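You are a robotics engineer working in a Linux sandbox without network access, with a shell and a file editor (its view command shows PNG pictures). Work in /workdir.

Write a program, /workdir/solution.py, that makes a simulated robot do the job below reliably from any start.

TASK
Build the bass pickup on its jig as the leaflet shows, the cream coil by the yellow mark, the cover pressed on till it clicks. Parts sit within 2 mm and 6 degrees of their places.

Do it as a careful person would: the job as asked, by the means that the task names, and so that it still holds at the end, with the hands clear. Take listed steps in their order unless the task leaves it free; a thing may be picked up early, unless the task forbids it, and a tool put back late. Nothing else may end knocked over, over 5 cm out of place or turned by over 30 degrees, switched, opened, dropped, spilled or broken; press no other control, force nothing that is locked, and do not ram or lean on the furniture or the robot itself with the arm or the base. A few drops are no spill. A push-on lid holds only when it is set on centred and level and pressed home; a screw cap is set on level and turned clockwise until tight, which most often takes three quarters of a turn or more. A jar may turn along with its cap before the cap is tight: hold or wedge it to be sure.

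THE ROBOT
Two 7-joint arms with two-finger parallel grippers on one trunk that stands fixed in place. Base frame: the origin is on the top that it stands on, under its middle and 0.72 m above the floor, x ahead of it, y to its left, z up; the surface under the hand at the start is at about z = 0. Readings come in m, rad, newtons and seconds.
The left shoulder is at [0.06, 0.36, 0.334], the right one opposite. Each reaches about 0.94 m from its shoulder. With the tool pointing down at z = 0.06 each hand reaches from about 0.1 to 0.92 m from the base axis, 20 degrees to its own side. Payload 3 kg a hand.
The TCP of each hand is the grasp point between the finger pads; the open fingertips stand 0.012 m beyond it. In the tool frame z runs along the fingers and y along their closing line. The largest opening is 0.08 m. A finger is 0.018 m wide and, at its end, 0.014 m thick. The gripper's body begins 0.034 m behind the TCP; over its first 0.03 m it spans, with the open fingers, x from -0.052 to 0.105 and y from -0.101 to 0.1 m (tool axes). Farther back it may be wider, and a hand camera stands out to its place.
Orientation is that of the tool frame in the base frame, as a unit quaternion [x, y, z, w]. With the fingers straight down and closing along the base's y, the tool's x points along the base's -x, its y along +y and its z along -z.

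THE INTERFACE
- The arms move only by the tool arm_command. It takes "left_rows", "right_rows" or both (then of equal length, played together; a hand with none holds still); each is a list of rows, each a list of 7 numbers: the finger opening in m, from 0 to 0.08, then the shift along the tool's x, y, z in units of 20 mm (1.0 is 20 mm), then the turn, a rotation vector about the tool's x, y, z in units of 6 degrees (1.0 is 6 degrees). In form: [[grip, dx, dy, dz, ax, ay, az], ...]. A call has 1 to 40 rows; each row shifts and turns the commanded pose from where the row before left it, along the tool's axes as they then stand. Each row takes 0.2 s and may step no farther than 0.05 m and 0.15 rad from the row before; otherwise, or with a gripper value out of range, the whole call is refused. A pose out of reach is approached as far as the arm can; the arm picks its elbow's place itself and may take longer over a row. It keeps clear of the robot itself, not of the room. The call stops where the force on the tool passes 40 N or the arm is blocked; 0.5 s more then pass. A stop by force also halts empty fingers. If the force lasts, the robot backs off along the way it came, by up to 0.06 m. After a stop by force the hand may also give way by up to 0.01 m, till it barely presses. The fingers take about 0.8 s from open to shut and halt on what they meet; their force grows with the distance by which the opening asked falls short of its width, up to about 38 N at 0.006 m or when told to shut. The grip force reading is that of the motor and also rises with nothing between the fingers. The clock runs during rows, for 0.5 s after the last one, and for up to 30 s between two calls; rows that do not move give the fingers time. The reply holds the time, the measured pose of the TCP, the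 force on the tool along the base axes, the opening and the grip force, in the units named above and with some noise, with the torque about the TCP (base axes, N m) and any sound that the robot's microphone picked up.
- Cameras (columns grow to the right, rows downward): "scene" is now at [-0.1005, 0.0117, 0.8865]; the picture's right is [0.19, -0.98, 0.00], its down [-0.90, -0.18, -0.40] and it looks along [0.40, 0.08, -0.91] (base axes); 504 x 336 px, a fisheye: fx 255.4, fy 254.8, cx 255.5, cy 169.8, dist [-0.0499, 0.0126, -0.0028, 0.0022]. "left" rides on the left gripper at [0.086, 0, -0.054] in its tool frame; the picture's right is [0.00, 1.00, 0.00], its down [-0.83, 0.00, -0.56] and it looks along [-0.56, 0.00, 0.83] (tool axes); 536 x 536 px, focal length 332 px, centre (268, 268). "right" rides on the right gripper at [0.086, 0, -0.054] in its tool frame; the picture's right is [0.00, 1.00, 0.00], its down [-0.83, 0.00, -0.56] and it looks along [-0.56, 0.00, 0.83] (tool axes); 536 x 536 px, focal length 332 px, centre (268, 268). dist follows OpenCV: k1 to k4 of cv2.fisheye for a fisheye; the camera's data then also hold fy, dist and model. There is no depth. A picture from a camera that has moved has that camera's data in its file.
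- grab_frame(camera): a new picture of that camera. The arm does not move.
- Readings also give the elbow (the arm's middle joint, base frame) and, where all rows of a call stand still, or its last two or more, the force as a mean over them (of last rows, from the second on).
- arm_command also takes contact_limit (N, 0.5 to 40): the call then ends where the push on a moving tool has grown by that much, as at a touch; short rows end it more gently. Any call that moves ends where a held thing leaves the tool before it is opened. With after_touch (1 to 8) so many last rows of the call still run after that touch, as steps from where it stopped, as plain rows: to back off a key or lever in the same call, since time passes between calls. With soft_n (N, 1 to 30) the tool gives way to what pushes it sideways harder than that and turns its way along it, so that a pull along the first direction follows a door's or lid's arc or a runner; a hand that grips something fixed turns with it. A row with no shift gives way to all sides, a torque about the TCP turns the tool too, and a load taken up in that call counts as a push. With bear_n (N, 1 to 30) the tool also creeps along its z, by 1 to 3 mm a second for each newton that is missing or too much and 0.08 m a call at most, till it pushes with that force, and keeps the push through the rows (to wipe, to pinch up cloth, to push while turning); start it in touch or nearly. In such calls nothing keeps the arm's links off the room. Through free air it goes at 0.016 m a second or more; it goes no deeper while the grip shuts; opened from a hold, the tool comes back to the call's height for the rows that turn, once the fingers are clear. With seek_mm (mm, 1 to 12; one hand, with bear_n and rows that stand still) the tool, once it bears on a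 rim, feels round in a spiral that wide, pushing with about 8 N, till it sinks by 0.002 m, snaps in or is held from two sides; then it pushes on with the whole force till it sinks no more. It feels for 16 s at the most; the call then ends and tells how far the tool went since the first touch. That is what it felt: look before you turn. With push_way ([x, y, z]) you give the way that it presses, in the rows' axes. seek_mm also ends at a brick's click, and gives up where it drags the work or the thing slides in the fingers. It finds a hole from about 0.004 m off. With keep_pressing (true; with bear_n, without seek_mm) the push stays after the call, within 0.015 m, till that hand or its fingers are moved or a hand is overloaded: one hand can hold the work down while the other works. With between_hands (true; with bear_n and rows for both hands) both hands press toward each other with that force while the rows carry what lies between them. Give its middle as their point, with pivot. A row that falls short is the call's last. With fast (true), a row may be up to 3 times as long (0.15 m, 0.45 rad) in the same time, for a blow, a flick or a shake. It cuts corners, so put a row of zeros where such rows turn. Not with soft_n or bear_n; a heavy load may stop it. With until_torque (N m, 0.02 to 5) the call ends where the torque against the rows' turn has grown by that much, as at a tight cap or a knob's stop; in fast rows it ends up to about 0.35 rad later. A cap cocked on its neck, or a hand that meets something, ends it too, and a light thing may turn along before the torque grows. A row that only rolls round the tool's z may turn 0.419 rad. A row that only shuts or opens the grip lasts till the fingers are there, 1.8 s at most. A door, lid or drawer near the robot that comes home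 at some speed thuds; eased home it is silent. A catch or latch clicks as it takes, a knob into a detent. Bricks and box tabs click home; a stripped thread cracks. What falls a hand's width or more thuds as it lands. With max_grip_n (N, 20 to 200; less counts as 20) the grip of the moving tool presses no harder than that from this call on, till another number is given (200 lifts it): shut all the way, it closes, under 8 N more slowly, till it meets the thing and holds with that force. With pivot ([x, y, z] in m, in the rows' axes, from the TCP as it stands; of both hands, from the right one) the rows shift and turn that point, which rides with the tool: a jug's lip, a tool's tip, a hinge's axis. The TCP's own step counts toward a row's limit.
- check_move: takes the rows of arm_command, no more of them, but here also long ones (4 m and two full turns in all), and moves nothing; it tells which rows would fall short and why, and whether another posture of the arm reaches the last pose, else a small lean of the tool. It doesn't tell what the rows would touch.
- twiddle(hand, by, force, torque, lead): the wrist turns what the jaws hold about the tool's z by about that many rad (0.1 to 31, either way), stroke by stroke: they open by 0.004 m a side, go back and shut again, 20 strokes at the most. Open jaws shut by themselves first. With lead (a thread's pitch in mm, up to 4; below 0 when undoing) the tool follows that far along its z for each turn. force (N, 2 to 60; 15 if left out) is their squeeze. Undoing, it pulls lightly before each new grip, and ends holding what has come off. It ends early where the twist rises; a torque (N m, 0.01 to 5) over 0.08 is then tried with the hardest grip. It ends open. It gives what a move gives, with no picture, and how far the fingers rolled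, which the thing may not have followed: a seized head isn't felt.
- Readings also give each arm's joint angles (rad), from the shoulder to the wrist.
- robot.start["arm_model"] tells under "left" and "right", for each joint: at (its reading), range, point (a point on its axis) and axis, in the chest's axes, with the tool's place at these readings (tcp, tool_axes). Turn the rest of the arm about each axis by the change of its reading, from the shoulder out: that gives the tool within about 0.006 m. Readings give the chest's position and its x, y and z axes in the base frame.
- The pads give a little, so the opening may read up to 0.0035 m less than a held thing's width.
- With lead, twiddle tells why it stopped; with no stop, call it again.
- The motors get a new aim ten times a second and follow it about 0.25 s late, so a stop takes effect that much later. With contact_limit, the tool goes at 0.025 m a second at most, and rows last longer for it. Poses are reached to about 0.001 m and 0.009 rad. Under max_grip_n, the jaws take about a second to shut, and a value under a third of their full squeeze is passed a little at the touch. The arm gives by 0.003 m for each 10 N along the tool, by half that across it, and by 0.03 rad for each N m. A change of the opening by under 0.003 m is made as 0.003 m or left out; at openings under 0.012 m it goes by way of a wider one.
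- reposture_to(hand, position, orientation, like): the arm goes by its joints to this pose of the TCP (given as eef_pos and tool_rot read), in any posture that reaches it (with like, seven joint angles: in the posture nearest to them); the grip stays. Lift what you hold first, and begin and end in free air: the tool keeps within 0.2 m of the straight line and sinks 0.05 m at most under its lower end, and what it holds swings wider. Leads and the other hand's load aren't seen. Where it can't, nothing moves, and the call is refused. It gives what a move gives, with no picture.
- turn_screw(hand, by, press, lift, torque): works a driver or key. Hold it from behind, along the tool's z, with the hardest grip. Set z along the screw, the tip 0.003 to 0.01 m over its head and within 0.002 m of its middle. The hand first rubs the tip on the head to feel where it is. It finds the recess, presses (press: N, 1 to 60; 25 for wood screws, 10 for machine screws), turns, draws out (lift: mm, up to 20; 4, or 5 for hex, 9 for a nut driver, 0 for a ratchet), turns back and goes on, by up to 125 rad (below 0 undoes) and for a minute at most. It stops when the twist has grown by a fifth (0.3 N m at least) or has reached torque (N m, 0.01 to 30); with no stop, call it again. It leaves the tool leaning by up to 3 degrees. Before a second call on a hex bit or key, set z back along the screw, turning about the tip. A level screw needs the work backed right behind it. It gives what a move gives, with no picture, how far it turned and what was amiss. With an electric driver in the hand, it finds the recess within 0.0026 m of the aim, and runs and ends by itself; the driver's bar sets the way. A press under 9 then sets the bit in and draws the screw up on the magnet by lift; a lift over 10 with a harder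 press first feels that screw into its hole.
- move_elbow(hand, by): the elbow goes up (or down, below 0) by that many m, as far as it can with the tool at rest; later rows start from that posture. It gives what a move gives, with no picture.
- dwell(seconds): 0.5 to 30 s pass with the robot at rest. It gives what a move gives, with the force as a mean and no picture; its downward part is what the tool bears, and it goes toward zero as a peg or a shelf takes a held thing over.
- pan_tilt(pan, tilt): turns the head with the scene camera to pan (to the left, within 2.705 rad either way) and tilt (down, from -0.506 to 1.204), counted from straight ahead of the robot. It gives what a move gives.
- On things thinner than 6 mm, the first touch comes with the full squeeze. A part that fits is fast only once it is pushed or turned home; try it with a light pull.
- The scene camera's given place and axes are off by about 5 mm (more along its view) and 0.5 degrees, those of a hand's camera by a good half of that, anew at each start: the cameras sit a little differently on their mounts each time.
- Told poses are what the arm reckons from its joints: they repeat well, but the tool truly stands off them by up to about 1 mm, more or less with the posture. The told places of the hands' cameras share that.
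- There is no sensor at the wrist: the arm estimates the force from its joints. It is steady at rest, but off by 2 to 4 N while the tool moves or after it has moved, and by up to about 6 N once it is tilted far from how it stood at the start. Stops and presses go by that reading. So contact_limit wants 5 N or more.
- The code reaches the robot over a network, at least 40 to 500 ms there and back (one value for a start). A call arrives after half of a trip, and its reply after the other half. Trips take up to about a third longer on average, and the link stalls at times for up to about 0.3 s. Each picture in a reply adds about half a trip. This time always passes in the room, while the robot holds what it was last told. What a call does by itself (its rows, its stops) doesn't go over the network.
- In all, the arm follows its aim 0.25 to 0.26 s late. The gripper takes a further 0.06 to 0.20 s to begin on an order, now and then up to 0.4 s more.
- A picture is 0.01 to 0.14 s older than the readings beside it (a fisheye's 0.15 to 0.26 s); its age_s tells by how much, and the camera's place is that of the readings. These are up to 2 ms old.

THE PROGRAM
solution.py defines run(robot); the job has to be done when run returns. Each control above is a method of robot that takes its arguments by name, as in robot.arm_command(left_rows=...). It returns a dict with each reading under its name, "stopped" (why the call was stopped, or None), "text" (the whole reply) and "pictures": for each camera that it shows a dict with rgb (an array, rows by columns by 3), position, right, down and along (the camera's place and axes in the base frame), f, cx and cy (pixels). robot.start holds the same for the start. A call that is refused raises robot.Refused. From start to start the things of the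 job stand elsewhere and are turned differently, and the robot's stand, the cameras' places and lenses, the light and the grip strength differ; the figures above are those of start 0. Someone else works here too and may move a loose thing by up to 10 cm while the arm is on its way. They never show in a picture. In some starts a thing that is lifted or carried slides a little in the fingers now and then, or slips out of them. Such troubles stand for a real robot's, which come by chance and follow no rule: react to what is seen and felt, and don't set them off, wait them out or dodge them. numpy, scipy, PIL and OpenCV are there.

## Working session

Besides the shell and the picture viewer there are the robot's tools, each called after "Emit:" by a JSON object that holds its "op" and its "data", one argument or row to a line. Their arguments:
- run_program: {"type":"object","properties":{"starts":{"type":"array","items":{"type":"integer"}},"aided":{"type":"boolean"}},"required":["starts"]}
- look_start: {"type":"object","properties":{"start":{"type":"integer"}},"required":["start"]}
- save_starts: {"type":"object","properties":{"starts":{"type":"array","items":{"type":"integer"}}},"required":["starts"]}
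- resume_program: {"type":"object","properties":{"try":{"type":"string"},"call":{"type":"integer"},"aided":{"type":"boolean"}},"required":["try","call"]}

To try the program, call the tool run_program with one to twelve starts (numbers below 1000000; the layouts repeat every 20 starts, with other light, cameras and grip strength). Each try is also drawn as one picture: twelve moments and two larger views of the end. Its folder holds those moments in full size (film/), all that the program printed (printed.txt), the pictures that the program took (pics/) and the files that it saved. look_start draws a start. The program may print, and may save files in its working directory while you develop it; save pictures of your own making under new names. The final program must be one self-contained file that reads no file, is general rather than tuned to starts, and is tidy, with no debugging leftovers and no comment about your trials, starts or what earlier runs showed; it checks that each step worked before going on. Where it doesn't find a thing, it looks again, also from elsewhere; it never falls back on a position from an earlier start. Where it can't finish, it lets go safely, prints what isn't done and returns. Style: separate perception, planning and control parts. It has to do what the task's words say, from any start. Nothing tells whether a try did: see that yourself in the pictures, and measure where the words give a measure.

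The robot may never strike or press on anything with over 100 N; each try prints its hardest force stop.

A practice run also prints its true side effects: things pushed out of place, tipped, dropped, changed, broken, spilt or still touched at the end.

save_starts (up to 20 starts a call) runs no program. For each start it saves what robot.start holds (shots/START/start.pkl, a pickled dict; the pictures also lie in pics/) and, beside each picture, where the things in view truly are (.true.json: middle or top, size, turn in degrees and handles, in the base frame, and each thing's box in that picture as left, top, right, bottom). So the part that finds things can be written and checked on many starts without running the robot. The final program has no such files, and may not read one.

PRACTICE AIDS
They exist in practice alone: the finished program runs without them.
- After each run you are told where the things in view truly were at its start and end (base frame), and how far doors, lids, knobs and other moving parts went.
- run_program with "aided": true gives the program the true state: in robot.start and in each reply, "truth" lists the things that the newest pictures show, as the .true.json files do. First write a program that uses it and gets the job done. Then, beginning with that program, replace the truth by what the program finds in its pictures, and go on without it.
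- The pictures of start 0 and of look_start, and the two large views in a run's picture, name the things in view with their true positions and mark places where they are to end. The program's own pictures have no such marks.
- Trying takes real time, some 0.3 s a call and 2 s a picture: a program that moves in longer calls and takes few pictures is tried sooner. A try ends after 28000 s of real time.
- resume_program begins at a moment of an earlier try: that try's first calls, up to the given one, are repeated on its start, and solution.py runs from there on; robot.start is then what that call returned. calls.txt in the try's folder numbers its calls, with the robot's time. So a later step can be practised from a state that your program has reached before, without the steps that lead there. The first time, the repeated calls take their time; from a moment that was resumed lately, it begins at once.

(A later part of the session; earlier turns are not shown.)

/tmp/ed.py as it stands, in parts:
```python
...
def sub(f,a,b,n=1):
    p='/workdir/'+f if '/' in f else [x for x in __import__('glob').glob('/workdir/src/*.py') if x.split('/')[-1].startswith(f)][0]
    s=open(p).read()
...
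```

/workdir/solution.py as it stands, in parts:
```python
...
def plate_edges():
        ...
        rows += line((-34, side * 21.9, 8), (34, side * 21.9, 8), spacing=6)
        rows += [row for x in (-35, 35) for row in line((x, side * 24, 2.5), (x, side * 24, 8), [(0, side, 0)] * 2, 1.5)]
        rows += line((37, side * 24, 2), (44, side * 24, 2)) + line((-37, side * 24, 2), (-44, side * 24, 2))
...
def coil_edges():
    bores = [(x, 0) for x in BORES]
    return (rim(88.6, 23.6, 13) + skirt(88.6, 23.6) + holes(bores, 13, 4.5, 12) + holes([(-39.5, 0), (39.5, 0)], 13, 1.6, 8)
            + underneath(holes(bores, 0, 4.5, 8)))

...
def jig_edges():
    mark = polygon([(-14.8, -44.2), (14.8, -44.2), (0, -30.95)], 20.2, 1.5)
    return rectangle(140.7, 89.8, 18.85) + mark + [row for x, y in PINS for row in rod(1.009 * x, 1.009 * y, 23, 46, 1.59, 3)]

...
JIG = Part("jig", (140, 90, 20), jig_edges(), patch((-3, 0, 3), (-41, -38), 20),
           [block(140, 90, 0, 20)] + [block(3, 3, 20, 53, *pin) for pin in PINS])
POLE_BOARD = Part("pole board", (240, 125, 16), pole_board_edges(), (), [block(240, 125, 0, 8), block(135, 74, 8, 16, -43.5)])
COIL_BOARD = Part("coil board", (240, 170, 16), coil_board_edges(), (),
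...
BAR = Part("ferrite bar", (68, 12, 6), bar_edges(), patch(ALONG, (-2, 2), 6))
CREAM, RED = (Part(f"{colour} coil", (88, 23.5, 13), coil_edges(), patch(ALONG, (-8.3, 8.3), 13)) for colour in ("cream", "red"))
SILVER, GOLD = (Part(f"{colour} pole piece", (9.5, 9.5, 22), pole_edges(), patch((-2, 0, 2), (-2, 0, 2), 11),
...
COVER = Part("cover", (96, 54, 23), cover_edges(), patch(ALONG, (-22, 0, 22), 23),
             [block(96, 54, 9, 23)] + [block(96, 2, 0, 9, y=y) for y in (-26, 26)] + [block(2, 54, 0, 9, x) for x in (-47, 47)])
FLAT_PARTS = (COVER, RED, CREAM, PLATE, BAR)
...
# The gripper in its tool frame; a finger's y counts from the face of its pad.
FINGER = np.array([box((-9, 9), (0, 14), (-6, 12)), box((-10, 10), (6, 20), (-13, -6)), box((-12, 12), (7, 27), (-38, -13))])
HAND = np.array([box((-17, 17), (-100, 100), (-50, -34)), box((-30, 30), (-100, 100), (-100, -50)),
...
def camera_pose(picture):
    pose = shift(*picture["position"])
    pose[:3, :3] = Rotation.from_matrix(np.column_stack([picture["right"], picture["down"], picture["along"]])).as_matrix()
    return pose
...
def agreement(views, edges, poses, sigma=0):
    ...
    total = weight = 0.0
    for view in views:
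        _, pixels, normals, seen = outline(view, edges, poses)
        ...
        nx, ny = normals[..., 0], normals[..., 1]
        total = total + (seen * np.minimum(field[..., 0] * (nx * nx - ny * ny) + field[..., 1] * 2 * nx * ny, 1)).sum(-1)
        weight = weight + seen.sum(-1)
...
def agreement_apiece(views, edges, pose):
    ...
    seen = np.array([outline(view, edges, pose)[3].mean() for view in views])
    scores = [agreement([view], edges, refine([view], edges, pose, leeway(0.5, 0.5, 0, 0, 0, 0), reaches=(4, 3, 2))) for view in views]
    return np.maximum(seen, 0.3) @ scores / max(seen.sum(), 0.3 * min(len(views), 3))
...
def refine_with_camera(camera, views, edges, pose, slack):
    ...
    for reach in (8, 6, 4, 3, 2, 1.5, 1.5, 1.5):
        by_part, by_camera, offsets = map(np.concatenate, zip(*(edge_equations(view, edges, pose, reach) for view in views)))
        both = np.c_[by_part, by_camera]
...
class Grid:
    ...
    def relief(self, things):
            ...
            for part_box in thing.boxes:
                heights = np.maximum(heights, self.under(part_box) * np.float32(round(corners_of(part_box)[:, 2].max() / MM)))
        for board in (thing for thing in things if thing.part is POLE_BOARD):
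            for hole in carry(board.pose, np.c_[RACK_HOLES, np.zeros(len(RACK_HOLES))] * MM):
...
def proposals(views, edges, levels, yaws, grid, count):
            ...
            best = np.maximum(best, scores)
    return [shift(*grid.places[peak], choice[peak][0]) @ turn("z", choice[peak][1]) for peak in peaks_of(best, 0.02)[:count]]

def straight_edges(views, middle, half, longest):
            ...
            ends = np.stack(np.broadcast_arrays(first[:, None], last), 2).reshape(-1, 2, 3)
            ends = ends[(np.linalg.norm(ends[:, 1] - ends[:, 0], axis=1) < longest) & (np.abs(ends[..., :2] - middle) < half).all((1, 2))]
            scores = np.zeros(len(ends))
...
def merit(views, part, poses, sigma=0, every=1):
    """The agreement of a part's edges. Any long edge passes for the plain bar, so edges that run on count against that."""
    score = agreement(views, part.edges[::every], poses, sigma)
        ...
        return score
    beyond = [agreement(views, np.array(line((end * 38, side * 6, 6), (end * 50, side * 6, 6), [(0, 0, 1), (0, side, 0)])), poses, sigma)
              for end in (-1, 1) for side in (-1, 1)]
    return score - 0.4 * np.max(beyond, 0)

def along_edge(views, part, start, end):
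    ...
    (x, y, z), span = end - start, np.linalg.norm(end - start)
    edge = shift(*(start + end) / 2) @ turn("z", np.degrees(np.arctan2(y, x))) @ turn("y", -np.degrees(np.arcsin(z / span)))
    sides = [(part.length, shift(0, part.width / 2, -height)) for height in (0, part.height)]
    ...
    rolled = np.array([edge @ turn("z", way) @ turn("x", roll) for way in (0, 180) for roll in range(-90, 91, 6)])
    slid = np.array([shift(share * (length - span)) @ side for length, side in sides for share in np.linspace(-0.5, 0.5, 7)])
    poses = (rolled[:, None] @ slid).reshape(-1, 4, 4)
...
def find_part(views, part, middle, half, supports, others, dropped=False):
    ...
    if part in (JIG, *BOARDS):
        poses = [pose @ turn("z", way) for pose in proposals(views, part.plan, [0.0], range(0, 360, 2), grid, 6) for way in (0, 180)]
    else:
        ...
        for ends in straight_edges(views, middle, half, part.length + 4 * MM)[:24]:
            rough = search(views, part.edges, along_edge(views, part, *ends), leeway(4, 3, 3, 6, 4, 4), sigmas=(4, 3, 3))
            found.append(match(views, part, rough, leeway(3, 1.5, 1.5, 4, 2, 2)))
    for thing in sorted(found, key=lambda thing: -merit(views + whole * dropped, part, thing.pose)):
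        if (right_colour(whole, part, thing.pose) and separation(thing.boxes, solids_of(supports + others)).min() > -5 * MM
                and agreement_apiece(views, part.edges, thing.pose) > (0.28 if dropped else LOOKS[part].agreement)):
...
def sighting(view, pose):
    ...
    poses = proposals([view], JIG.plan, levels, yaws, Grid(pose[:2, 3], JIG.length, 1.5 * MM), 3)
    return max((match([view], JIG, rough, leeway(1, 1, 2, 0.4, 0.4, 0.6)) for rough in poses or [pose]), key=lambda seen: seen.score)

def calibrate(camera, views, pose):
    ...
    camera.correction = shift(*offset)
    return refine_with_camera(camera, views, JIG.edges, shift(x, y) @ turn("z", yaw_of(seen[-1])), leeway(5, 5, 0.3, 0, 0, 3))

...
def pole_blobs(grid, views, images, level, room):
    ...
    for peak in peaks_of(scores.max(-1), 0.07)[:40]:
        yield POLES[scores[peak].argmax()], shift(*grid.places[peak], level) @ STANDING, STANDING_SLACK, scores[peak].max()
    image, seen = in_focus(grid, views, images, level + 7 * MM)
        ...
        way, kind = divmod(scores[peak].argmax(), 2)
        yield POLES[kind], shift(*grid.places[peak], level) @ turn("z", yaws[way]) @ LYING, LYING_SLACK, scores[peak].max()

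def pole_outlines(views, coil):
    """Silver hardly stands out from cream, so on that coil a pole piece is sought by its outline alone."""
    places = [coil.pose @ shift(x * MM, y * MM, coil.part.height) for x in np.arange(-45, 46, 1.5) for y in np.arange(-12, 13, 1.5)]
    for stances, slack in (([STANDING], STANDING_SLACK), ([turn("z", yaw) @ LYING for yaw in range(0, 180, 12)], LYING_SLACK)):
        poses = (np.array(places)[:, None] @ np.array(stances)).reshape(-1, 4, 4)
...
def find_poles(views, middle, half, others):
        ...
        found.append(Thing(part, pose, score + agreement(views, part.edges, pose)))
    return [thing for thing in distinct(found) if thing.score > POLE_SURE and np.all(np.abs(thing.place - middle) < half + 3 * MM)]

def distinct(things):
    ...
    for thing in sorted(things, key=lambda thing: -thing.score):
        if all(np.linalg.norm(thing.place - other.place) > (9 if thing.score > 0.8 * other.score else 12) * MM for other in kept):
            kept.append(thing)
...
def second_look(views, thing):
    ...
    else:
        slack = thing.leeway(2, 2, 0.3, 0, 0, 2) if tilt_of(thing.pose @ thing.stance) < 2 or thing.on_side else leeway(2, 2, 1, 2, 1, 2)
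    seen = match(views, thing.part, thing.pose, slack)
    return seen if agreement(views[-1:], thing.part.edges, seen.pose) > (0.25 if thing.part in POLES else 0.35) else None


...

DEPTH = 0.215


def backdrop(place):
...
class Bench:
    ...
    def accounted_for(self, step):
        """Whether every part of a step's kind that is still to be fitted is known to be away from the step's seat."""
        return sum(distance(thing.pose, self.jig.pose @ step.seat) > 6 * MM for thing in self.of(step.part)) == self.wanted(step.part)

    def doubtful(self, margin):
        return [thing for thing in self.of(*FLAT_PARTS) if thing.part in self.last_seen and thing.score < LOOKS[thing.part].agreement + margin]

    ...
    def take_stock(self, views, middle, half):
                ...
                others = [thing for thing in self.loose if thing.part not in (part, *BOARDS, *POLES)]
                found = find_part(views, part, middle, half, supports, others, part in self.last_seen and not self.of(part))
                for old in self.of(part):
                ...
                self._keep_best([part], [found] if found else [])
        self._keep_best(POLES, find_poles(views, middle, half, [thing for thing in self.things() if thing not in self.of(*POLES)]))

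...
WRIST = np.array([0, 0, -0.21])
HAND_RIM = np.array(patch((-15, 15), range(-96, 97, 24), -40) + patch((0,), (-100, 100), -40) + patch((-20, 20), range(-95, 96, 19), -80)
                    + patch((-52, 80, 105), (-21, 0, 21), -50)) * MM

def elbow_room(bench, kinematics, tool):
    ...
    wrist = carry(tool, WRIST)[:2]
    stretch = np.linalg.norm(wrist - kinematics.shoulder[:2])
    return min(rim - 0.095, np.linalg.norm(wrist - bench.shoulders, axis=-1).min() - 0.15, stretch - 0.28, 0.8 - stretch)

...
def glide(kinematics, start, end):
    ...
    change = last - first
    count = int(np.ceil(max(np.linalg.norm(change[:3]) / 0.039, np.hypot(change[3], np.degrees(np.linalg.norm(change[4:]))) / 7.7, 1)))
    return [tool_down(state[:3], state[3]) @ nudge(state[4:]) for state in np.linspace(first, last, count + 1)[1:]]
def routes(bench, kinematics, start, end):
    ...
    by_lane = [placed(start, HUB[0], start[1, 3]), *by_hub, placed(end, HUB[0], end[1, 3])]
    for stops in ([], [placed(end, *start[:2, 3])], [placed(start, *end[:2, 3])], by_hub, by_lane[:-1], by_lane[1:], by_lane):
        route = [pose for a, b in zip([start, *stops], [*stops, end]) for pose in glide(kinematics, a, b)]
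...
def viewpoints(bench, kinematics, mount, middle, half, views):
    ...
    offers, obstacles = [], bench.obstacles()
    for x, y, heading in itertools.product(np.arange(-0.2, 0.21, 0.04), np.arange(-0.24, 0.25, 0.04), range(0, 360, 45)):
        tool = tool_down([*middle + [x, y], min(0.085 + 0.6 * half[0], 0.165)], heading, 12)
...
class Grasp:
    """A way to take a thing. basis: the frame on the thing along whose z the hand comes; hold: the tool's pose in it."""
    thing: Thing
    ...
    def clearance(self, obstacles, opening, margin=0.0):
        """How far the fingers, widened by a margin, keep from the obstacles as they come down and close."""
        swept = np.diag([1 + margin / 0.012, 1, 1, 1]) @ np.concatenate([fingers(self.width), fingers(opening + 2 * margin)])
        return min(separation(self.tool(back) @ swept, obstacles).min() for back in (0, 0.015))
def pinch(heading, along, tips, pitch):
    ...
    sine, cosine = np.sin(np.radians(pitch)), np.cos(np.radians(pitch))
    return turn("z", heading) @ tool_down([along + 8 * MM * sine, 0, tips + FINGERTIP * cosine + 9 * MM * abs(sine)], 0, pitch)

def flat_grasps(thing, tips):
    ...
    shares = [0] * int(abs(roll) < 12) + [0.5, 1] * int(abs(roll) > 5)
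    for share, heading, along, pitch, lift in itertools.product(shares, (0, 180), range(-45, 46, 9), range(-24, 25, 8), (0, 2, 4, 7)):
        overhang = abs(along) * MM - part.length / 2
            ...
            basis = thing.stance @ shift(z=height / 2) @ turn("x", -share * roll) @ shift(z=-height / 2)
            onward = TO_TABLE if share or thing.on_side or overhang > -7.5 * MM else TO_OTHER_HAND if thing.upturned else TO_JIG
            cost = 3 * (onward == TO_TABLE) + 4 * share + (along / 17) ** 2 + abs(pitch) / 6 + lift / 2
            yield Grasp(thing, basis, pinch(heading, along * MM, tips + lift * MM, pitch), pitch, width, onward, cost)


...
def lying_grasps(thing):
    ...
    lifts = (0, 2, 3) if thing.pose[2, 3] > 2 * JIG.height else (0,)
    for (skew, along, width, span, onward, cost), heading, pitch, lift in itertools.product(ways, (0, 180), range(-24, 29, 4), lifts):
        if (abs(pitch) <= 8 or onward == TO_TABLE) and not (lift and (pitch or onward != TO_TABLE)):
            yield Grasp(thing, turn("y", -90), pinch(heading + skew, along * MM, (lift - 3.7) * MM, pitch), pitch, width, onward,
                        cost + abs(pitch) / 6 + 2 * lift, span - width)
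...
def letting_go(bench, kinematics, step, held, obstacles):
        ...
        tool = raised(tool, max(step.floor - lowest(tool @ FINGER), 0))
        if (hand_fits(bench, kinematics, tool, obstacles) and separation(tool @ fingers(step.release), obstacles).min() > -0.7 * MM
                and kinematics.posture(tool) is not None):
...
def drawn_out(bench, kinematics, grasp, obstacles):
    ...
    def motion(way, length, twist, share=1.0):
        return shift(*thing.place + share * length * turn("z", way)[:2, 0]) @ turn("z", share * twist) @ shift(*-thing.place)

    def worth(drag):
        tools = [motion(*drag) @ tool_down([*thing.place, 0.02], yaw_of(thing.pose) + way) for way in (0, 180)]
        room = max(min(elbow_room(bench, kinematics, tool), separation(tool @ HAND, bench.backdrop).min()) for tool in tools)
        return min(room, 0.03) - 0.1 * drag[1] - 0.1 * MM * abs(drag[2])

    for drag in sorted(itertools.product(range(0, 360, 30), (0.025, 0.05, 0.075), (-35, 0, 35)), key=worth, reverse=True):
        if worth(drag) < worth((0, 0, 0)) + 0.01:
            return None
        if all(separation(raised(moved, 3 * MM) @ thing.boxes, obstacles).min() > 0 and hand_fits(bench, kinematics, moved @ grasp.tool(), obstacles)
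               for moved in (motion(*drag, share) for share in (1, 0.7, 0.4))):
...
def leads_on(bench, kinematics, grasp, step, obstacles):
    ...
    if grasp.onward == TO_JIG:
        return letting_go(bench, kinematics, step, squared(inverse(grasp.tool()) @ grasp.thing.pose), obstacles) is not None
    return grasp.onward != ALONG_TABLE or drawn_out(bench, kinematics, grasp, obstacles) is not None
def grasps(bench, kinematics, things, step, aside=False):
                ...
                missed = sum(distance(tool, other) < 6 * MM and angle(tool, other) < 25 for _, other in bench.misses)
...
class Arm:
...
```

```bash
cd /workdir && cat > dev/e_.py <<'EOF'
from ed import sub
import ast,glob
def tree():
    t=ast.parse(''.join(open(f).read() for f in sorted(glob.glob('/workdir/src/*.py'))))
    for n in ast.walk(t):
        if isinstance(n,(ast.FunctionDef,ast.ClassDef)) and ast.get_docstring(n): n.body[0].value.value=''
    return ast.dump(t)
before=tree()
def brk(f,a,b):
    """break the line between a and b (a+' '+b occurs once), aligned with the innermost open bracket"""
    p=[x for x in glob.glob('/workdir/src/*.py') if x.split('/')[-1].startswith(f)][0]
    s=open(p).read();k=a+' '+b
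    assert s.count(k)==1,(f,k,s.count(k))
    i=s.index(k)+len(a);lines=s[:i].split('\n');st=[]
    j=len(lines)-1
    txt='\n'.join(lines[-4:])
    for ln in lines[-4:]:
        if '"""' in ln: continue
        for c,ch in enumerate(ln):
            if ch in '([{': st.append(c)
            elif ch in ')]}' and st: st.pop()
    assert st,(f,k)
    open(p,'w').write(s[:i]+'\n'+' '*(st[-1]+1)+s[i+1:])
brk('b','rows += [row for x in (-35, 35)','for row')
sub('b','''holes(bores, 13, 4.5, 12) + holes([(-39.5, 0), (39.5, 0)], 13, 1.6, 8)
            + underneath''','''holes(bores, 13, 4.5, 12)
            + holes([(-39.5, 0), (39.5, 0)], 13, 1.6, 8) + underneath''')
brk('b','pole_board_edges(), (),','[block')
brk('b','patch(ALONG, (-8.3, 8.3), 13))','for colour')
brk('b','for y in (-26, 26)]','+ [block')
brk('b','box((-10, 10), (6, 20), (-13, -6)),','box(')
brk('c','reaches=(4, 3, 2)))','for view')
brk('d','turn("z", choice[peak][1])','for peak')
brk('d','range(0, 360, 2), grid, 6)','for way')
brk('d','leeway(4, 3, 3, 6, 4, 4),','sigmas')
brk('d','if (right_colour(whole, part, thing.pose)','and separation')
brk('d','coil.part.height)','for x in np')
brk('d','return [thing for thing in distinct(found)','if thing.score')
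brk('d','else 12) * MM','for other in kept')
brk('f','return [thing for thing in self.of(*FLAT_PARTS)','if thing.part')
sub('f','''-40) + patch((-20, 20), range(-95, 96, 19), -80)
                    + patch''','''-40)
                    + patch((-20, 20), range(-95, 96, 19), -80) + patch''')
brk('f','[placed(start, *end[:2, 3])],','by_hub')
brk('f','(lift - 3.7) * MM, pitch),','pitch, width')
sub('f','''pitch, width, onward,
                        cost + abs''','pitch, width, onward, cost + abs')
brk('f','if (hand_fits(bench, kinematics, tool, obstacles)','and separation')
brk('f','@ thing.boxes, obstacles).min() > 0','and hand_fits')
sub('d','''"""The agreement of a part's edges. Any long edge passes for the plain bar, so edges that run on count against that."""''',
'''"""The agreement of a part's edges. Any long edge passes for the bar, so edges that run on count against it."""''')
sub('f','''"""A way to take a thing. basis: the frame on the thing along whose z the hand comes; hold: the tool's pose in it."""''',
'''"""A way to take a thing. basis: the frame on the thing along whose z the hand comes; hold: the tool's pose in it;
    onward: where the thing is to go; slant: what a skew grasp adds to the width."""''')
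sub('f','''"""The grasp of the other hand on a part that is offered: on a pole piece's free end, or beside the giver's fingers."""''',
'''"""The other hand's grasp on an offered part: on a pole piece's free end, or beside the giver's fingers."""''')
sub('g','''"""Opens and eases off upward. Fingers that rub on something leave it behind if they sway along it as they rise."""''',
'''"""Opens and eases off upward. Fingers that rub on something leave it behind if they sway as they rise."""''')
sub('h','''        if seen and not in_doubt and seen.score > 0.42 and -3 * MM < seen.pose[2, 3] < PROUD and angle(seen.pose, np.eye(4)) < 4:''',
'''        if (seen and not in_doubt and seen.score > 0.42
                and -3 * MM < seen.pose[2, 3] < PROUD and angle(seen.pose, np.eye(4)) < 4):''')
assert tree()==before
# small restructurings
sub('b','''    return rectangle(140.7, 89.8, 18.85) + mark + [row for x, y in PINS for row in rod(1.009 * x, 1.009 * y, 23, 46, 1.59, 3)]''',
'''    pins = [row for x, y in PINS for row in rod(1.009 * x, 1.009 * y, 23, 46, 1.59, 3)]
    return rectangle(140.7, 89.8, 18.85) + mark + pins''')
sub('c','''    pose = shift(*picture["position"])
    pose[:3, :3] = Rotation.from_matrix(np.column_stack([picture["right"], picture["down"], picture["along"]])).as_matrix()''',
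'''    pose, axes = shift(*picture["position"]), np.column_stack([picture["right"], picture["down"], picture["along"]])
    pose[:3, :3] = Rotation.from_matrix(axes).as_matrix()''')
sub('c','''        total = total + (seen * np.minimum(field[..., 0] * (nx * nx - ny * ny) + field[..., 1] * 2 * nx * ny, 1)).sum(-1)''',
'''        aligned = field[..., 0] * (nx * nx - ny * ny) + field[..., 1] * 2 * nx * ny
        total = total + (seen * np.minimum(aligned, 1)).sum(-1)''')
sub('c','''        by_part, by_camera, offsets = map(np.concatenate, zip(*(edge_equations(view, edges, pose, reach) for view in views)))''',
'''        equations = [edge_equations(view, edges, pose, reach) for view in views]
        by_part, by_camera, offsets = map(np.concatenate, zip(*equations))''')
sub('d','''                heights = np.maximum(heights, self.under(part_box) * np.float32(round(corners_of(part_box)[:, 2].max() / MM)))''',
'''                top = np.float32(round(corners_of(part_box)[:, 2].max() / MM))
                heights = np.maximum(heights, self.under(part_box) * top)''')
sub('d','''            ends = ends[(np.linalg.norm(ends[:, 1] - ends[:, 0], axis=1) < longest) & (np.abs(ends[..., :2] - middle) < half).all((1, 2))]''',
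'''            inside = (np.abs(ends[..., :2] - middle) < half).all((1, 2))
            ends = ends[inside & (np.linalg.norm(ends[:, 1] - ends[:, 0], axis=1) < longest)]''')
sub('d','''    beyond = [agreement(views, np.array(line((end * 38, side * 6, 6), (end * 50, side * 6, 6), [(0, 0, 1), (0, side, 0)])), poses, sigma)
              for end in (-1, 1) for side in (-1, 1)]
    return score - 0.4 * np.max(beyond, 0)''','''    beyond = [np.array(line((end * 38, side * 6, 6), (end * 50, side * 6, 6), [(0, 0, 1), (0, side, 0)]))
              for end in (-1, 1) for side in (-1, 1)]
    return score - 0.4 * np.max([agreement(views, edge, poses, sigma) for edge in beyond], 0)''')
sub('d','''    edge = shift(*(start + end) / 2) @ turn("z", np.degrees(np.arctan2(y, x))) @ turn("y", -np.degrees(np.arcsin(z / span)))''',
'''    yaw, slope = np.degrees([np.arctan2(y, x), np.arcsin(z / span)])
    edge = shift(*(start + end) / 2) @ turn("z", yaw) @ turn("y", -slope)''')
sub('d','''    slid = np.array([shift(share * (length - span)) @ side for length, side in sides for share in np.linspace(-0.5, 0.5, 7)])''',
'''    shares = np.linspace(-0.5, 0.5, 7)
    slid = np.array([shift(share * (length - span)) @ side for length, side in sides for share in shares])''')
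sub('d','''    return max((match([view], JIG, rough, leeway(1, 1, 2, 0.4, 0.4, 0.6)) for rough in poses or [pose]), key=lambda seen: seen.score)''',
'''    matches = [match([view], JIG, rough, leeway(1, 1, 2, 0.4, 0.4, 0.6)) for rough in poses or [pose]]
    return max(matches, key=lambda seen: seen.score)''')
sub('d','''    return refine_with_camera(camera, views, JIG.edges, shift(x, y) @ turn("z", yaw_of(seen[-1])), leeway(5, 5, 0.3, 0, 0, 3))''',
'''    rough = shift(x, y) @ turn("z", yaw_of(seen[-1]))
    return refine_with_camera(camera, views, JIG.edges, rough, leeway(5, 5, 0.3, 0, 0, 3))''')
sub('d','''        yield POLES[scores[peak].argmax()], shift(*grid.places[peak], level) @ STANDING, STANDING_SLACK, scores[peak].max()''',
'''        pose = shift(*grid.places[peak], level) @ STANDING
        yield POLES[scores[peak].argmax()], pose, STANDING_SLACK, scores[peak].max()''')
sub('d','''        yield POLES[kind], shift(*grid.places[peak], level) @ turn("z", yaws[way]) @ LYING, LYING_SLACK, scores[peak].max()''',
'''        pose = shift(*grid.places[peak], level) @ turn("z", yaws[way]) @ LYING
        yield POLES[kind], pose, LYING_SLACK, scores[peak].max()''')
sub('d','''    for stances, slack in (([STANDING], STANDING_SLACK), ([turn("z", yaw) @ LYING for yaw in range(0, 180, 12)], LYING_SLACK)):''',
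'''    lying = [turn("z", yaw) @ LYING for yaw in range(0, 180, 12)]
    for stances, slack in (([STANDING], STANDING_SLACK), (lying, LYING_SLACK)):''')
sub('d','''    else:
        slack = thing.leeway(2, 2, 0.3, 0, 0, 2) if tilt_of(thing.pose @ thing.stance) < 2 or thing.on_side else leeway(2, 2, 1, 2, 1, 2)
    seen = match(views, thing.part, thing.pose, slack)
    return seen if agreement(views[-1:], thing.part.edges, seen.pose) > (0.25 if thing.part in POLES else 0.35) else None''',
'''    elif tilt_of(thing.pose @ thing.stance) < 2 or thing.on_side:
        slack = thing.leeway(2, 2, 0.3, 0, 0, 2)
    else:
        slack = leeway(2, 2, 1, 2, 1, 2)
    seen, enough = match(views, thing.part, thing.pose, slack), 0.25 if thing.part in POLES else 0.35
    return seen if agreement(views[-1:], thing.part.edges, seen.pose) > enough else None''')
sub('f','''        return sum(distance(thing.pose, self.jig.pose @ step.seat) > 6 * MM for thing in self.of(step.part)) == self.wanted(step.part)''',
'''        away = [thing for thing in self.of(step.part) if distance(thing.pose, self.jig.pose @ step.seat) > ASTRAY]
        return len(away) == self.wanted(step.part)''')
sub('f','''DEPTH = 0.215
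''','''DEPTH = 0.215
ASTRAY = 6 * MM
''')
sub('f','''                found = find_part(views, part, middle, half, supports, others, part in self.last_seen and not self.of(part))''',
'''                dropped = part in self.last_seen and not self.of(part)
                found = find_part(views, part, middle, half, supports, others, dropped)''')
sub('f','''        self._keep_best(POLES, find_poles(views, middle, half, [thing for thing in self.things() if thing not in self.of(*POLES)]))''',
'''        others = [thing for thing in self.things() if thing not in self.of(*POLES)]
        self._keep_best(POLES, find_poles(views, middle, half, others))''')
sub('f','''    stretch = np.linalg.norm(wrist - kinematics.shoulder[:2])
    return min(rim - 0.095, np.linalg.norm(wrist - bench.shoulders, axis=-1).min() - 0.15, stretch - 0.28, 0.8 - stretch)''',
'''    column = np.linalg.norm(wrist - bench.shoulders, axis=-1).min()
    stretch = np.linalg.norm(wrist - kinematics.shoulder[:2])
    return min(rim - 0.095, column - 0.15, stretch - 0.28, 0.8 - stretch)''')
sub('f','''    count = int(np.ceil(max(np.linalg.norm(change[:3]) / 0.039, np.hypot(change[3], np.degrees(np.linalg.norm(change[4:]))) / 7.7, 1)))''',
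'''    swing = np.hypot(change[3], np.degrees(np.linalg.norm(change[4:])))
    count = int(np.ceil(max(np.linalg.norm(change[:3]) / 0.039, swing / 7.7, 1)))''')
sub('f','''    for x, y, heading in itertools.product(np.arange(-0.2, 0.21, 0.04), np.arange(-0.24, 0.25, 0.04), range(0, 360, 45)):''',
'''    xs, ys = np.arange(-0.2, 0.21, 0.04), np.arange(-0.24, 0.25, 0.04)
    for x, y, heading in itertools.product(xs, ys, range(0, 360, 45)):''')
sub('f','''        swept = np.diag([1 + margin / 0.012, 1, 1, 1]) @ np.concatenate([fingers(self.width), fingers(opening + 2 * margin)])''',
'''        widened = np.diag([1 + margin / 0.012, 1, 1, 1])
        swept = widened @ np.concatenate([fingers(self.width), fingers(opening + 2 * margin)])''')
sub('f','''    return turn("z", heading) @ tool_down([along + 8 * MM * sine, 0, tips + FINGERTIP * cosine + 9 * MM * abs(sine)], 0, pitch)''',
'''    position = [along + 8 * MM * sine, 0, tips + FINGERTIP * cosine + 9 * MM * abs(sine)]
    return turn("z", heading) @ tool_down(position, 0, pitch)''')
sub('f','''    for share, heading, along, pitch, lift in itertools.product(shares, (0, 180), range(-45, 46, 9), range(-24, 25, 8), (0, 2, 4, 7)):''',
'''    ways = itertools.product(shares, (0, 180), range(-45, 46, 9), range(-24, 25, 8), (0, 2, 4, 7))
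    for share, heading, along, pitch, lift in ways:''')
sub('f','''            onward = TO_TABLE if share or thing.on_side or overhang > -7.5 * MM else TO_OTHER_HAND if thing.upturned else TO_JIG''',
'''            makeshift = share or thing.on_side or overhang > -7.5 * MM
            onward = TO_TABLE if makeshift else TO_OTHER_HAND if thing.upturned else TO_JIG''')
sub('f','''    for (skew, along, width, span, onward, cost), heading, pitch, lift in itertools.product(ways, (0, 180), range(-24, 29, 4), lifts):
''','''    for way, heading, pitch, lift in itertools.product(ways, (0, 180), range(-24, 29, 4), lifts):
        skew, along, width, span, onward, cost = way
''')
sub('f','''        return shift(*thing.place + share * length * turn("z", way)[:2, 0]) @ turn("z", share * twist) @ shift(*-thing.place)''',
'''        place = thing.place + share * length * turn("z", way)[:2, 0]
        return shift(*place) @ turn("z", share * twist) @ shift(*-thing.place)''')
sub('f','''        room = max(min(elbow_room(bench, kinematics, tool), separation(tool @ HAND, bench.backdrop).min()) for tool in tools)''',
'''        room = max(min(elbow_room(bench, kinematics, tool), separation(tool @ HAND, bench.backdrop).min())
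                   for tool in tools)''')
sub('f','''    for drag in sorted(itertools.product(range(0, 360, 30), (0.025, 0.05, 0.075), (-35, 0, 35)), key=worth, reverse=True):''',
'''    options = itertools.product(range(0, 360, 30), (0.025, 0.05, 0.075), (-35, 0, 35))
    for drag in sorted(options, key=worth, reverse=True):''')
sub('f','''        return letting_go(bench, kinematics, step, squared(inverse(grasp.tool()) @ grasp.thing.pose), obstacles) is not None''',
'''        held = squared(inverse(grasp.tool()) @ grasp.thing.pose)
        return letting_go(bench, kinematics, step, held, obstacles) is not None''')
sub('f','''                cost = grasp.cost + kinematics.awkwardness(tool) + 15 * max(1 - room / AMPLE, 0) ** 2 + 3 * missed + bench.misses_at(thing)''',
'''                tightness = max(1 - room / AMPLE, 0) ** 2
                cost = grasp.cost + kinematics.awkwardness(tool) + 15 * tightness + 3 * missed + bench.misses_at(thing)''')
sub('f','''    for x, y, swing, lean in itertools.product(np.arange(-0.16, 0.13, 0.02), np.arange(-0.18, 0.19, 0.03), (90, 0), leans):''',
'''    xs, ys = np.arange(-0.16, 0.13, 0.02), np.arange(-0.18, 0.19, 0.03)
    for x, y, swing, lean in itertools.product(xs, ys, (90, 0), leans):''')
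sub('h','''        self.jig_seen_by[self.arm] = self.bench.jig.pose = believed @ nudge(0.3 * step_of(inverse(believed) @ seen.pose))''',
'''        creep = step_of(inverse(believed) @ seen.pose)
        self.jig_seen_by[self.arm] = self.bench.jig.pose = believed @ nudge(0.3 * creep)''')
sub('h','''        return [thing for thing in bench.of(part) if np.linalg.norm(thing.place - bench.jig.place) < 0.06] or bench.of(part)''',
'''        on_jig = [thing for thing in bench.of(part) if np.linalg.norm(thing.place - bench.jig.place) < 0.06]
        return on_jig or bench.of(part)''')
# a bar that lies a little along its seat is drawn in
sub('h','''np.linalg.norm(seen.place - seat[:2, 3]) < 3 * MM:''','''np.linalg.norm(seen.place - seat[:2, 3]) < (ASTRAY if step.part is BAR else 3 * MM):''')
EOF
python dev/e_.py && awk 'length>120 {print substr(FILENAME,5,1)":"FNR":"$0}' src/*.py; python dev/build.py; wc solution.py; diff -r bak/src_2112 src | grep '^>' | head -60
```

```text
  2094  12444 100900 solution.py
>         rows += [row for x in (-35, 35)
>                  for row in line((x, side * 24, 2.5), (x, side * 24, 8), [(0, side, 0)] * 2, 1.5)]
>     return (rim(88.6, 23.6, 13) + skirt(88.6, 23.6) + holes(bores, 13, 4.5, 12)
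>             + holes([(-39.5, 0), (39.5, 0)], 13, 1.6, 8) + underneath(holes(bores, 0, 4.5, 8)))
>     pins = [row for x, y in PINS for row in rod(1.009 * x, 1.009 * y, 23, 46, 1.59, 3)]
>     return rectangle(140.7, 89.8, 18.85) + mark + pins
> POLE_BOARD = Part("pole board", (240, 125, 16), pole_board_edges(), (),
>                   [block(240, 125, 0, 8), block(135, 74, 8, 16, -43.5)])
> CREAM, RED = (Part(f"{colour} coil", (88, 23.5, 13), coil_edges(), patch(ALONG, (-8.3, 8.3), 13))
>               for colour in ("cream", "red"))
>              [block(96, 54, 9, 23)] + [block(96, 2, 0, 9, y=y) for y in (-26, 26)]
>              + [block(2, 54, 0, 9, x) for x in (-47, 47)])
> FINGER = np.array([box((-9, 9), (0, 14), (-6, 12)), box((-10, 10), (6, 20), (-13, -6)),
>                    box((-12, 12), (7, 27), (-38, -13))])
>     pose, axes = shift(*picture["position"]), np.column_stack([picture["right"], picture["down"], picture["along"]])
>     pose[:3, :3] = Rotation.from_matrix(axes).as_matrix()
>         aligned = field[..., 0] * (nx * nx - ny * ny) + field[..., 1] * 2 * nx * ny
>         total = total + (seen * np.minimum(aligned, 1)).sum(-1)
>     scores = [agreement([view], edges, refine([view], edges, pose, leeway(0.5, 0.5, 0, 0, 0, 0), reaches=(4, 3, 2)))
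>               for view in views]
>         equations = [edge_equations(view, edges, pose, reach) for view in views]
>         by_part, by_camera, offsets = map(np.concatenate, zip(*equations))
>                 top = np.float32(round(corners_of(part_box)[:, 2].max() / MM))
>                 heights = np.maximum(heights, self.under(part_box) * top)
>     return [shift(*grid.places[peak], choice[peak][0]) @ turn("z", choice[peak][1])
>             for peak in peaks_of(best, 0.02)[:count]]
>             inside = (np.abs(ends[..., :2] - middle) < half).all((1, 2))
>             ends = ends[inside & (np.linalg.norm(ends[:, 1] - ends[:, 0], axis=1) < longest)]
>     """The agreement of a part's edges. Any long edge passes for the bar, so edges that run on count against it."""
>     beyond = [np.array(line((end * 38, side * 6, 6), (end * 50, side * 6, 6), [(0, 0, 1), (0, side, 0)]))
>     return score - 0.4 * np.max([agreement(views, edge, poses, sigma) for edge in beyond], 0)
>     yaw, slope = np.degrees([np.arctan2(y, x), np.arcsin(z / span)])
>     edge = shift(*(start + end) / 2) @ turn("z", yaw) @ turn("y", -slope)
>     shares = np.linspace(-0.5, 0.5, 7)
>     slid = np.array([shift(share * (length - span)) @ side for length, side in sides for share in shares])
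>         poses = [pose @ turn("z", way) for pose in proposals(views, part.plan, [0.0], range(0, 360, 2), grid, 6)
>                  for way in (0, 180)]
>             rough = search(views, part.edges, along_edge(views, part, *ends), leeway(4, 3, 3, 6, 4, 4),
>                            sigmas=(4, 3, 3))
>         if (right_colour(whole, part, thing.pose)
>             and separation(thing.boxes, solids_of(supports + others)).min() > -5 * MM
>     matches = [match([view], JIG, rough, leeway(1, 1, 2, 0.4, 0.4, 0.6)) for rough in poses or [pose]]
>     return max(matches, key=lambda seen: seen.score)
>     rough = shift(x, y) @ turn("z", yaw_of(seen[-1]))
>     return refine_with_camera(camera, views, JIG.edges, rough, leeway(5, 5, 0.3, 0, 0, 3))
>         pose = shift(*grid.places[peak], level) @ STANDING
>         yield POLES[scores[peak].argmax()], pose, STANDING_SLACK, scores[peak].max()
>         pose = shift(*grid.places[peak], level) @ turn("z", yaws[way]) @ LYING
>         yield POLES[kind], pose, LYING_SLACK, scores[peak].max()
>     places = [coil.pose @ shift(x * MM, y * MM, coil.part.height)
>               for x in np.arange(-45, 46, 1.5) for y in np.arange(-12, 13, 1.5)]
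>     lying = [turn("z", yaw) @ LYING for yaw in range(0, 180, 12)]
>     for stances, slack in (([STANDING], STANDING_SLACK), (lying, LYING_SLACK)):
>     return [thing for thing in distinct(found)
>             if thing.score > POLE_SURE and np.all(np.abs(thing.place - middle) < half + 3 * MM)]
>         if all(np.linalg.norm(thing.place - other.place) > (9 if thing.score > 0.8 * other.score else 12) * MM
>                for other in kept):
>     elif tilt_of(thing.pose @ thing.stance) < 2 or thing.on_side:
>         slack = thing.leeway(2, 2, 0.3, 0, 0, 2)
>         slack = leeway(2, 2, 1, 2, 1, 2)
```

```bash
cd /workdir && cat > dev/e_.py <<'EOF'
from ed import sub
sub('d','''
            and separation(thing.boxes, solids_of(supports + others))''','''
                and separation(thing.boxes, solids_of(supports + others))''')
sub('f','''
            and separation(tool @ fingers(step.release)''','''
                and separation(tool @ fingers(step.release)''')
sub('h','''def run(robot):
    job, steps''','''def run(robot):
    """Whatever ends the building, the hands are emptied and lifted clear and the outcome is told."""
    job, steps''')
sub('h','except (Setback, Impasse, robot.Refused) as trouble:','except Exception as trouble:')
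EOF
python dev/e_.py && python dev/build.py && diff -r bak/src_2112 src | grep '^>' | tail -n +61; sed -n 1,40p dev/t57.py
```

```text
>     seen, enough = match(views, thing.part, thing.pose, slack), 0.25 if thing.part in POLES else 0.35
>     return seen if agreement(views[-1:], thing.part.edges, seen.pose) > enough else None
> ASTRAY = 6 * MM
>         away = [thing for thing in self.of(step.part) if distance(thing.pose, self.jig.pose @ step.seat) > ASTRAY]
>         return len(away) == self.wanted(step.part)
>         return [thing for thing in self.of(*FLAT_PARTS)
>                 if thing.part in self.last_seen and thing.score < LOOKS[thing.part].agreement + margin]
>                 dropped = part in self.last_seen and not self.of(part)
>                 found = find_part(views, part, middle, half, supports, others, dropped)
>         others = [thing for thing in self.things() if thing not in self.of(*POLES)]
>         self._keep_best(POLES, find_poles(views, middle, half, others))
> HAND_RIM = np.array(patch((-15, 15), range(-96, 97, 24), -40) + patch((0,), (-100, 100), -40)
>                     + patch((-20, 20), range(-95, 96, 19), -80) + patch((-52, 80, 105), (-21, 0, 21), -50)) * MM
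>     column = np.linalg.norm(wrist - bench.shoulders, axis=-1).min()
>     return min(rim - 0.095, column - 0.15, stretch - 0.28, 0.8 - stretch)
>     swing = np.hypot(change[3], np.degrees(np.linalg.norm(change[4:])))
>     count = int(np.ceil(max(np.linalg.norm(change[:3]) / 0.039, swing / 7.7, 1)))
>     for stops in ([], [placed(end, *start[:2, 3])], [placed(start, *end[:2, 3])],
>                   by_hub, by_lane[:-1], by_lane[1:], by_lane):
>     xs, ys = np.arange(-0.2, 0.21, 0.04), np.arange(-0.24, 0.25, 0.04)
>     for x, y, heading in itertools.product(xs, ys, range(0, 360, 45)):
>     """A way to take a thing. basis: the frame on the thing along whose z the hand comes; hold: the tool's pose in it;
>     onward: where the thing is to go; slant: what a skew grasp adds to the width."""
>         widened = np.diag([1 + margin / 0.012, 1, 1, 1])
>         swept = widened @ np.concatenate([fingers(self.width), fingers(opening + 2 * margin)])
>     position = [along + 8 * MM * sine, 0, tips + FINGERTIP * cosine + 9 * MM * abs(sine)]
>     return turn("z", heading) @ tool_down(position, 0, pitch)
>     ways = itertools.product(shares, (0, 180), range(-45, 46, 9), range(-24, 25, 8), (0, 2, 4, 7))
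>     for share, heading, along, pitch, lift in ways:
>             makeshift = share or thing.on_side or overhang > -7.5 * MM
>             onward = TO_TABLE if makeshift else TO_OTHER_HAND if thing.upturned else TO_JIG
>     for way, heading, pitch, lift in itertools.product(ways, (0, 180), range(-24, 29, 4), lifts):
>         skew, along, width, span, onward, cost = way
>             yield Grasp(thing, turn("y", -90), pinch(heading + skew, along * MM, (lift - 3.7) * MM, pitch),
>                         pitch, width, onward, cost + abs(pitch) / 6 + 2 * lift, span - width)
>         if (hand_fits(bench, kinematics, tool, obstacles)
>                 and separation(tool @ fingers(step.release), obstacles).min() > -0.7 * MM
>         place = thing.place + share * length * turn("z", way)[:2, 0]
>         return shift(*place) @ turn("z", share * twist) @ shift(*-thing.place)
>         room = max(min(elbow_room(bench, kinematics, tool), separation(tool @ HAND, bench.backdrop).min())
>                    for tool in tools)
>     options = itertools.product(range(0, 360, 30), (0.025, 0.05, 0.075), (-35, 0, 35))
>     for drag in sorted(options, key=worth, reverse=True):
>         if all(separation(raised(moved, 3 * MM) @ thing.boxes, obstacles).min() > 0
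>                and hand_fits(bench, kinematics, moved @ grasp.tool(), obstacles)
>         held = squared(inverse(grasp.tool()) @ grasp.thing.pose)
>         return letting_go(bench, kinematics, step, held, obstacles) is not None
>                 tightness = max(1 - room / AMPLE, 0) ** 2
>                 cost = grasp.cost + kinematics.awkwardness(tool) + 15 * tightness + 3 * missed + bench.misses_at(thing)
>     xs, ys = np.arange(-0.16, 0.13, 0.02), np.arange(-0.18, 0.19, 0.03)
>     for x, y, swing, lean in itertools.product(xs, ys, (90, 0), leans):
>     """The other hand's grasp on an offered part: on a pole piece's free end, or beside the giver's fingers."""
>         """Opens and eases off upward. Fingers that rub on something leave it behind if they sway as they rise."""
>         creep = step_of(inverse(believed) @ seen.pose)
>         self.jig_seen_by[self.arm] = self.bench.jig.pose = believed @ nudge(0.3 * creep)
>         on_jig = [thing for thing in bench.of(part) if np.linalg.norm(thing.place - bench.jig.place) < 0.06]
>         return on_jig or bench.of(part)
>         if seen and np.linalg.norm(seen.place - seat[:2, 3]) < (ASTRAY if step.part is BAR else 3 * MM):
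>         if (seen and not in_doubt and seen.score > 0.42
>                 and -3 * MM < seen.pose[2, 3] < PROUD and angle(seen.pose, np.eye(4)) < 4):
>     """Whatever ends the building, the hands are emptied and lifted clear and the outcome is told."""
>         except Exception as trouble:
"""regression: finding dropped flat parts. usage: t57.py SRC_DIR out"""
import sys,re
from common import *
for _f in sorted(glob.glob(sys.argv[1]+'/*.py')): exec(compile(open(_f).read(),_f,'exec'))
cv2.setNumThreads(1)
P={p.name:p for p in FLAT_PARTS+BOARDS+POLES};out=open(sys.argv[2],'w')
for path in sorted(glob.glob('/workdir/runs/'+(sys.argv[3] if len(sys.argv)>3 else '03[467]')+'_*')):
    run=path.split('/')[-1];k=-1;part=None;pics=[];cnt=0
    try: L=open(path+'/log.txt').read().splitlines()
    except: continue
    for l in L:
        if l.startswith('====='): k+=1;part=None
        m=re.match(r'PRINT Setback: the (.*) slipped',l)
        if m: part=P[m.group(1)];cnt=0
        if l.startswith('GRASP'): part=None
        if l.startswith(('SURVEY','JIG ')): pics=[]
        m=re.match(r'  #(\d+) PIC',l)
        if m: pics.append(int(m.group(1)))
        if l.startswith('STOCK'):
            ns,pics=pics,[]
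            if part not in FLAT_PARTS or not ns or cnt>=1: continue
            t=[t for n in ns for t in rload(run,n)['truth'] or [] if part.name in t['name']]
            if len(t)<2: continue
            t=t[-1];cnt+=1
            st=pickle.load(open(f'{path}/state{k}.pkl','rb'))
            sup=[Thing(JIG,st['jig'])]+[Thing(P[n],p,sc) for n,p,sc in st['loose'] if P[n] in BOARDS]+[Thing(s.part,st['jig']@s.seat) for s in leaflet()[:k]]
            oth=[Thing(P[n],p,sc) for n,p,sc in st['loose'] if P[n] in FLAT_PARTS and P[n] is not part]
            f=find_part([rview(run,n) for n in ns],part,np.array(t['centre'][:2])+.02,NEARBY,sup,oth,True)
            print(run,ns[0],part.name,t['tilt'],'|',f and f"{f.score:.2f} d{np.linalg.norm(carry(f.pose,[0,0,part.height/2])-t['centre'])*1000:.0f} t{tilt_of(f.pose):.0f} y{wrap(yaw_of(f.pose)-t['yaw'],180):.0f}",file=out,flush=True)
```

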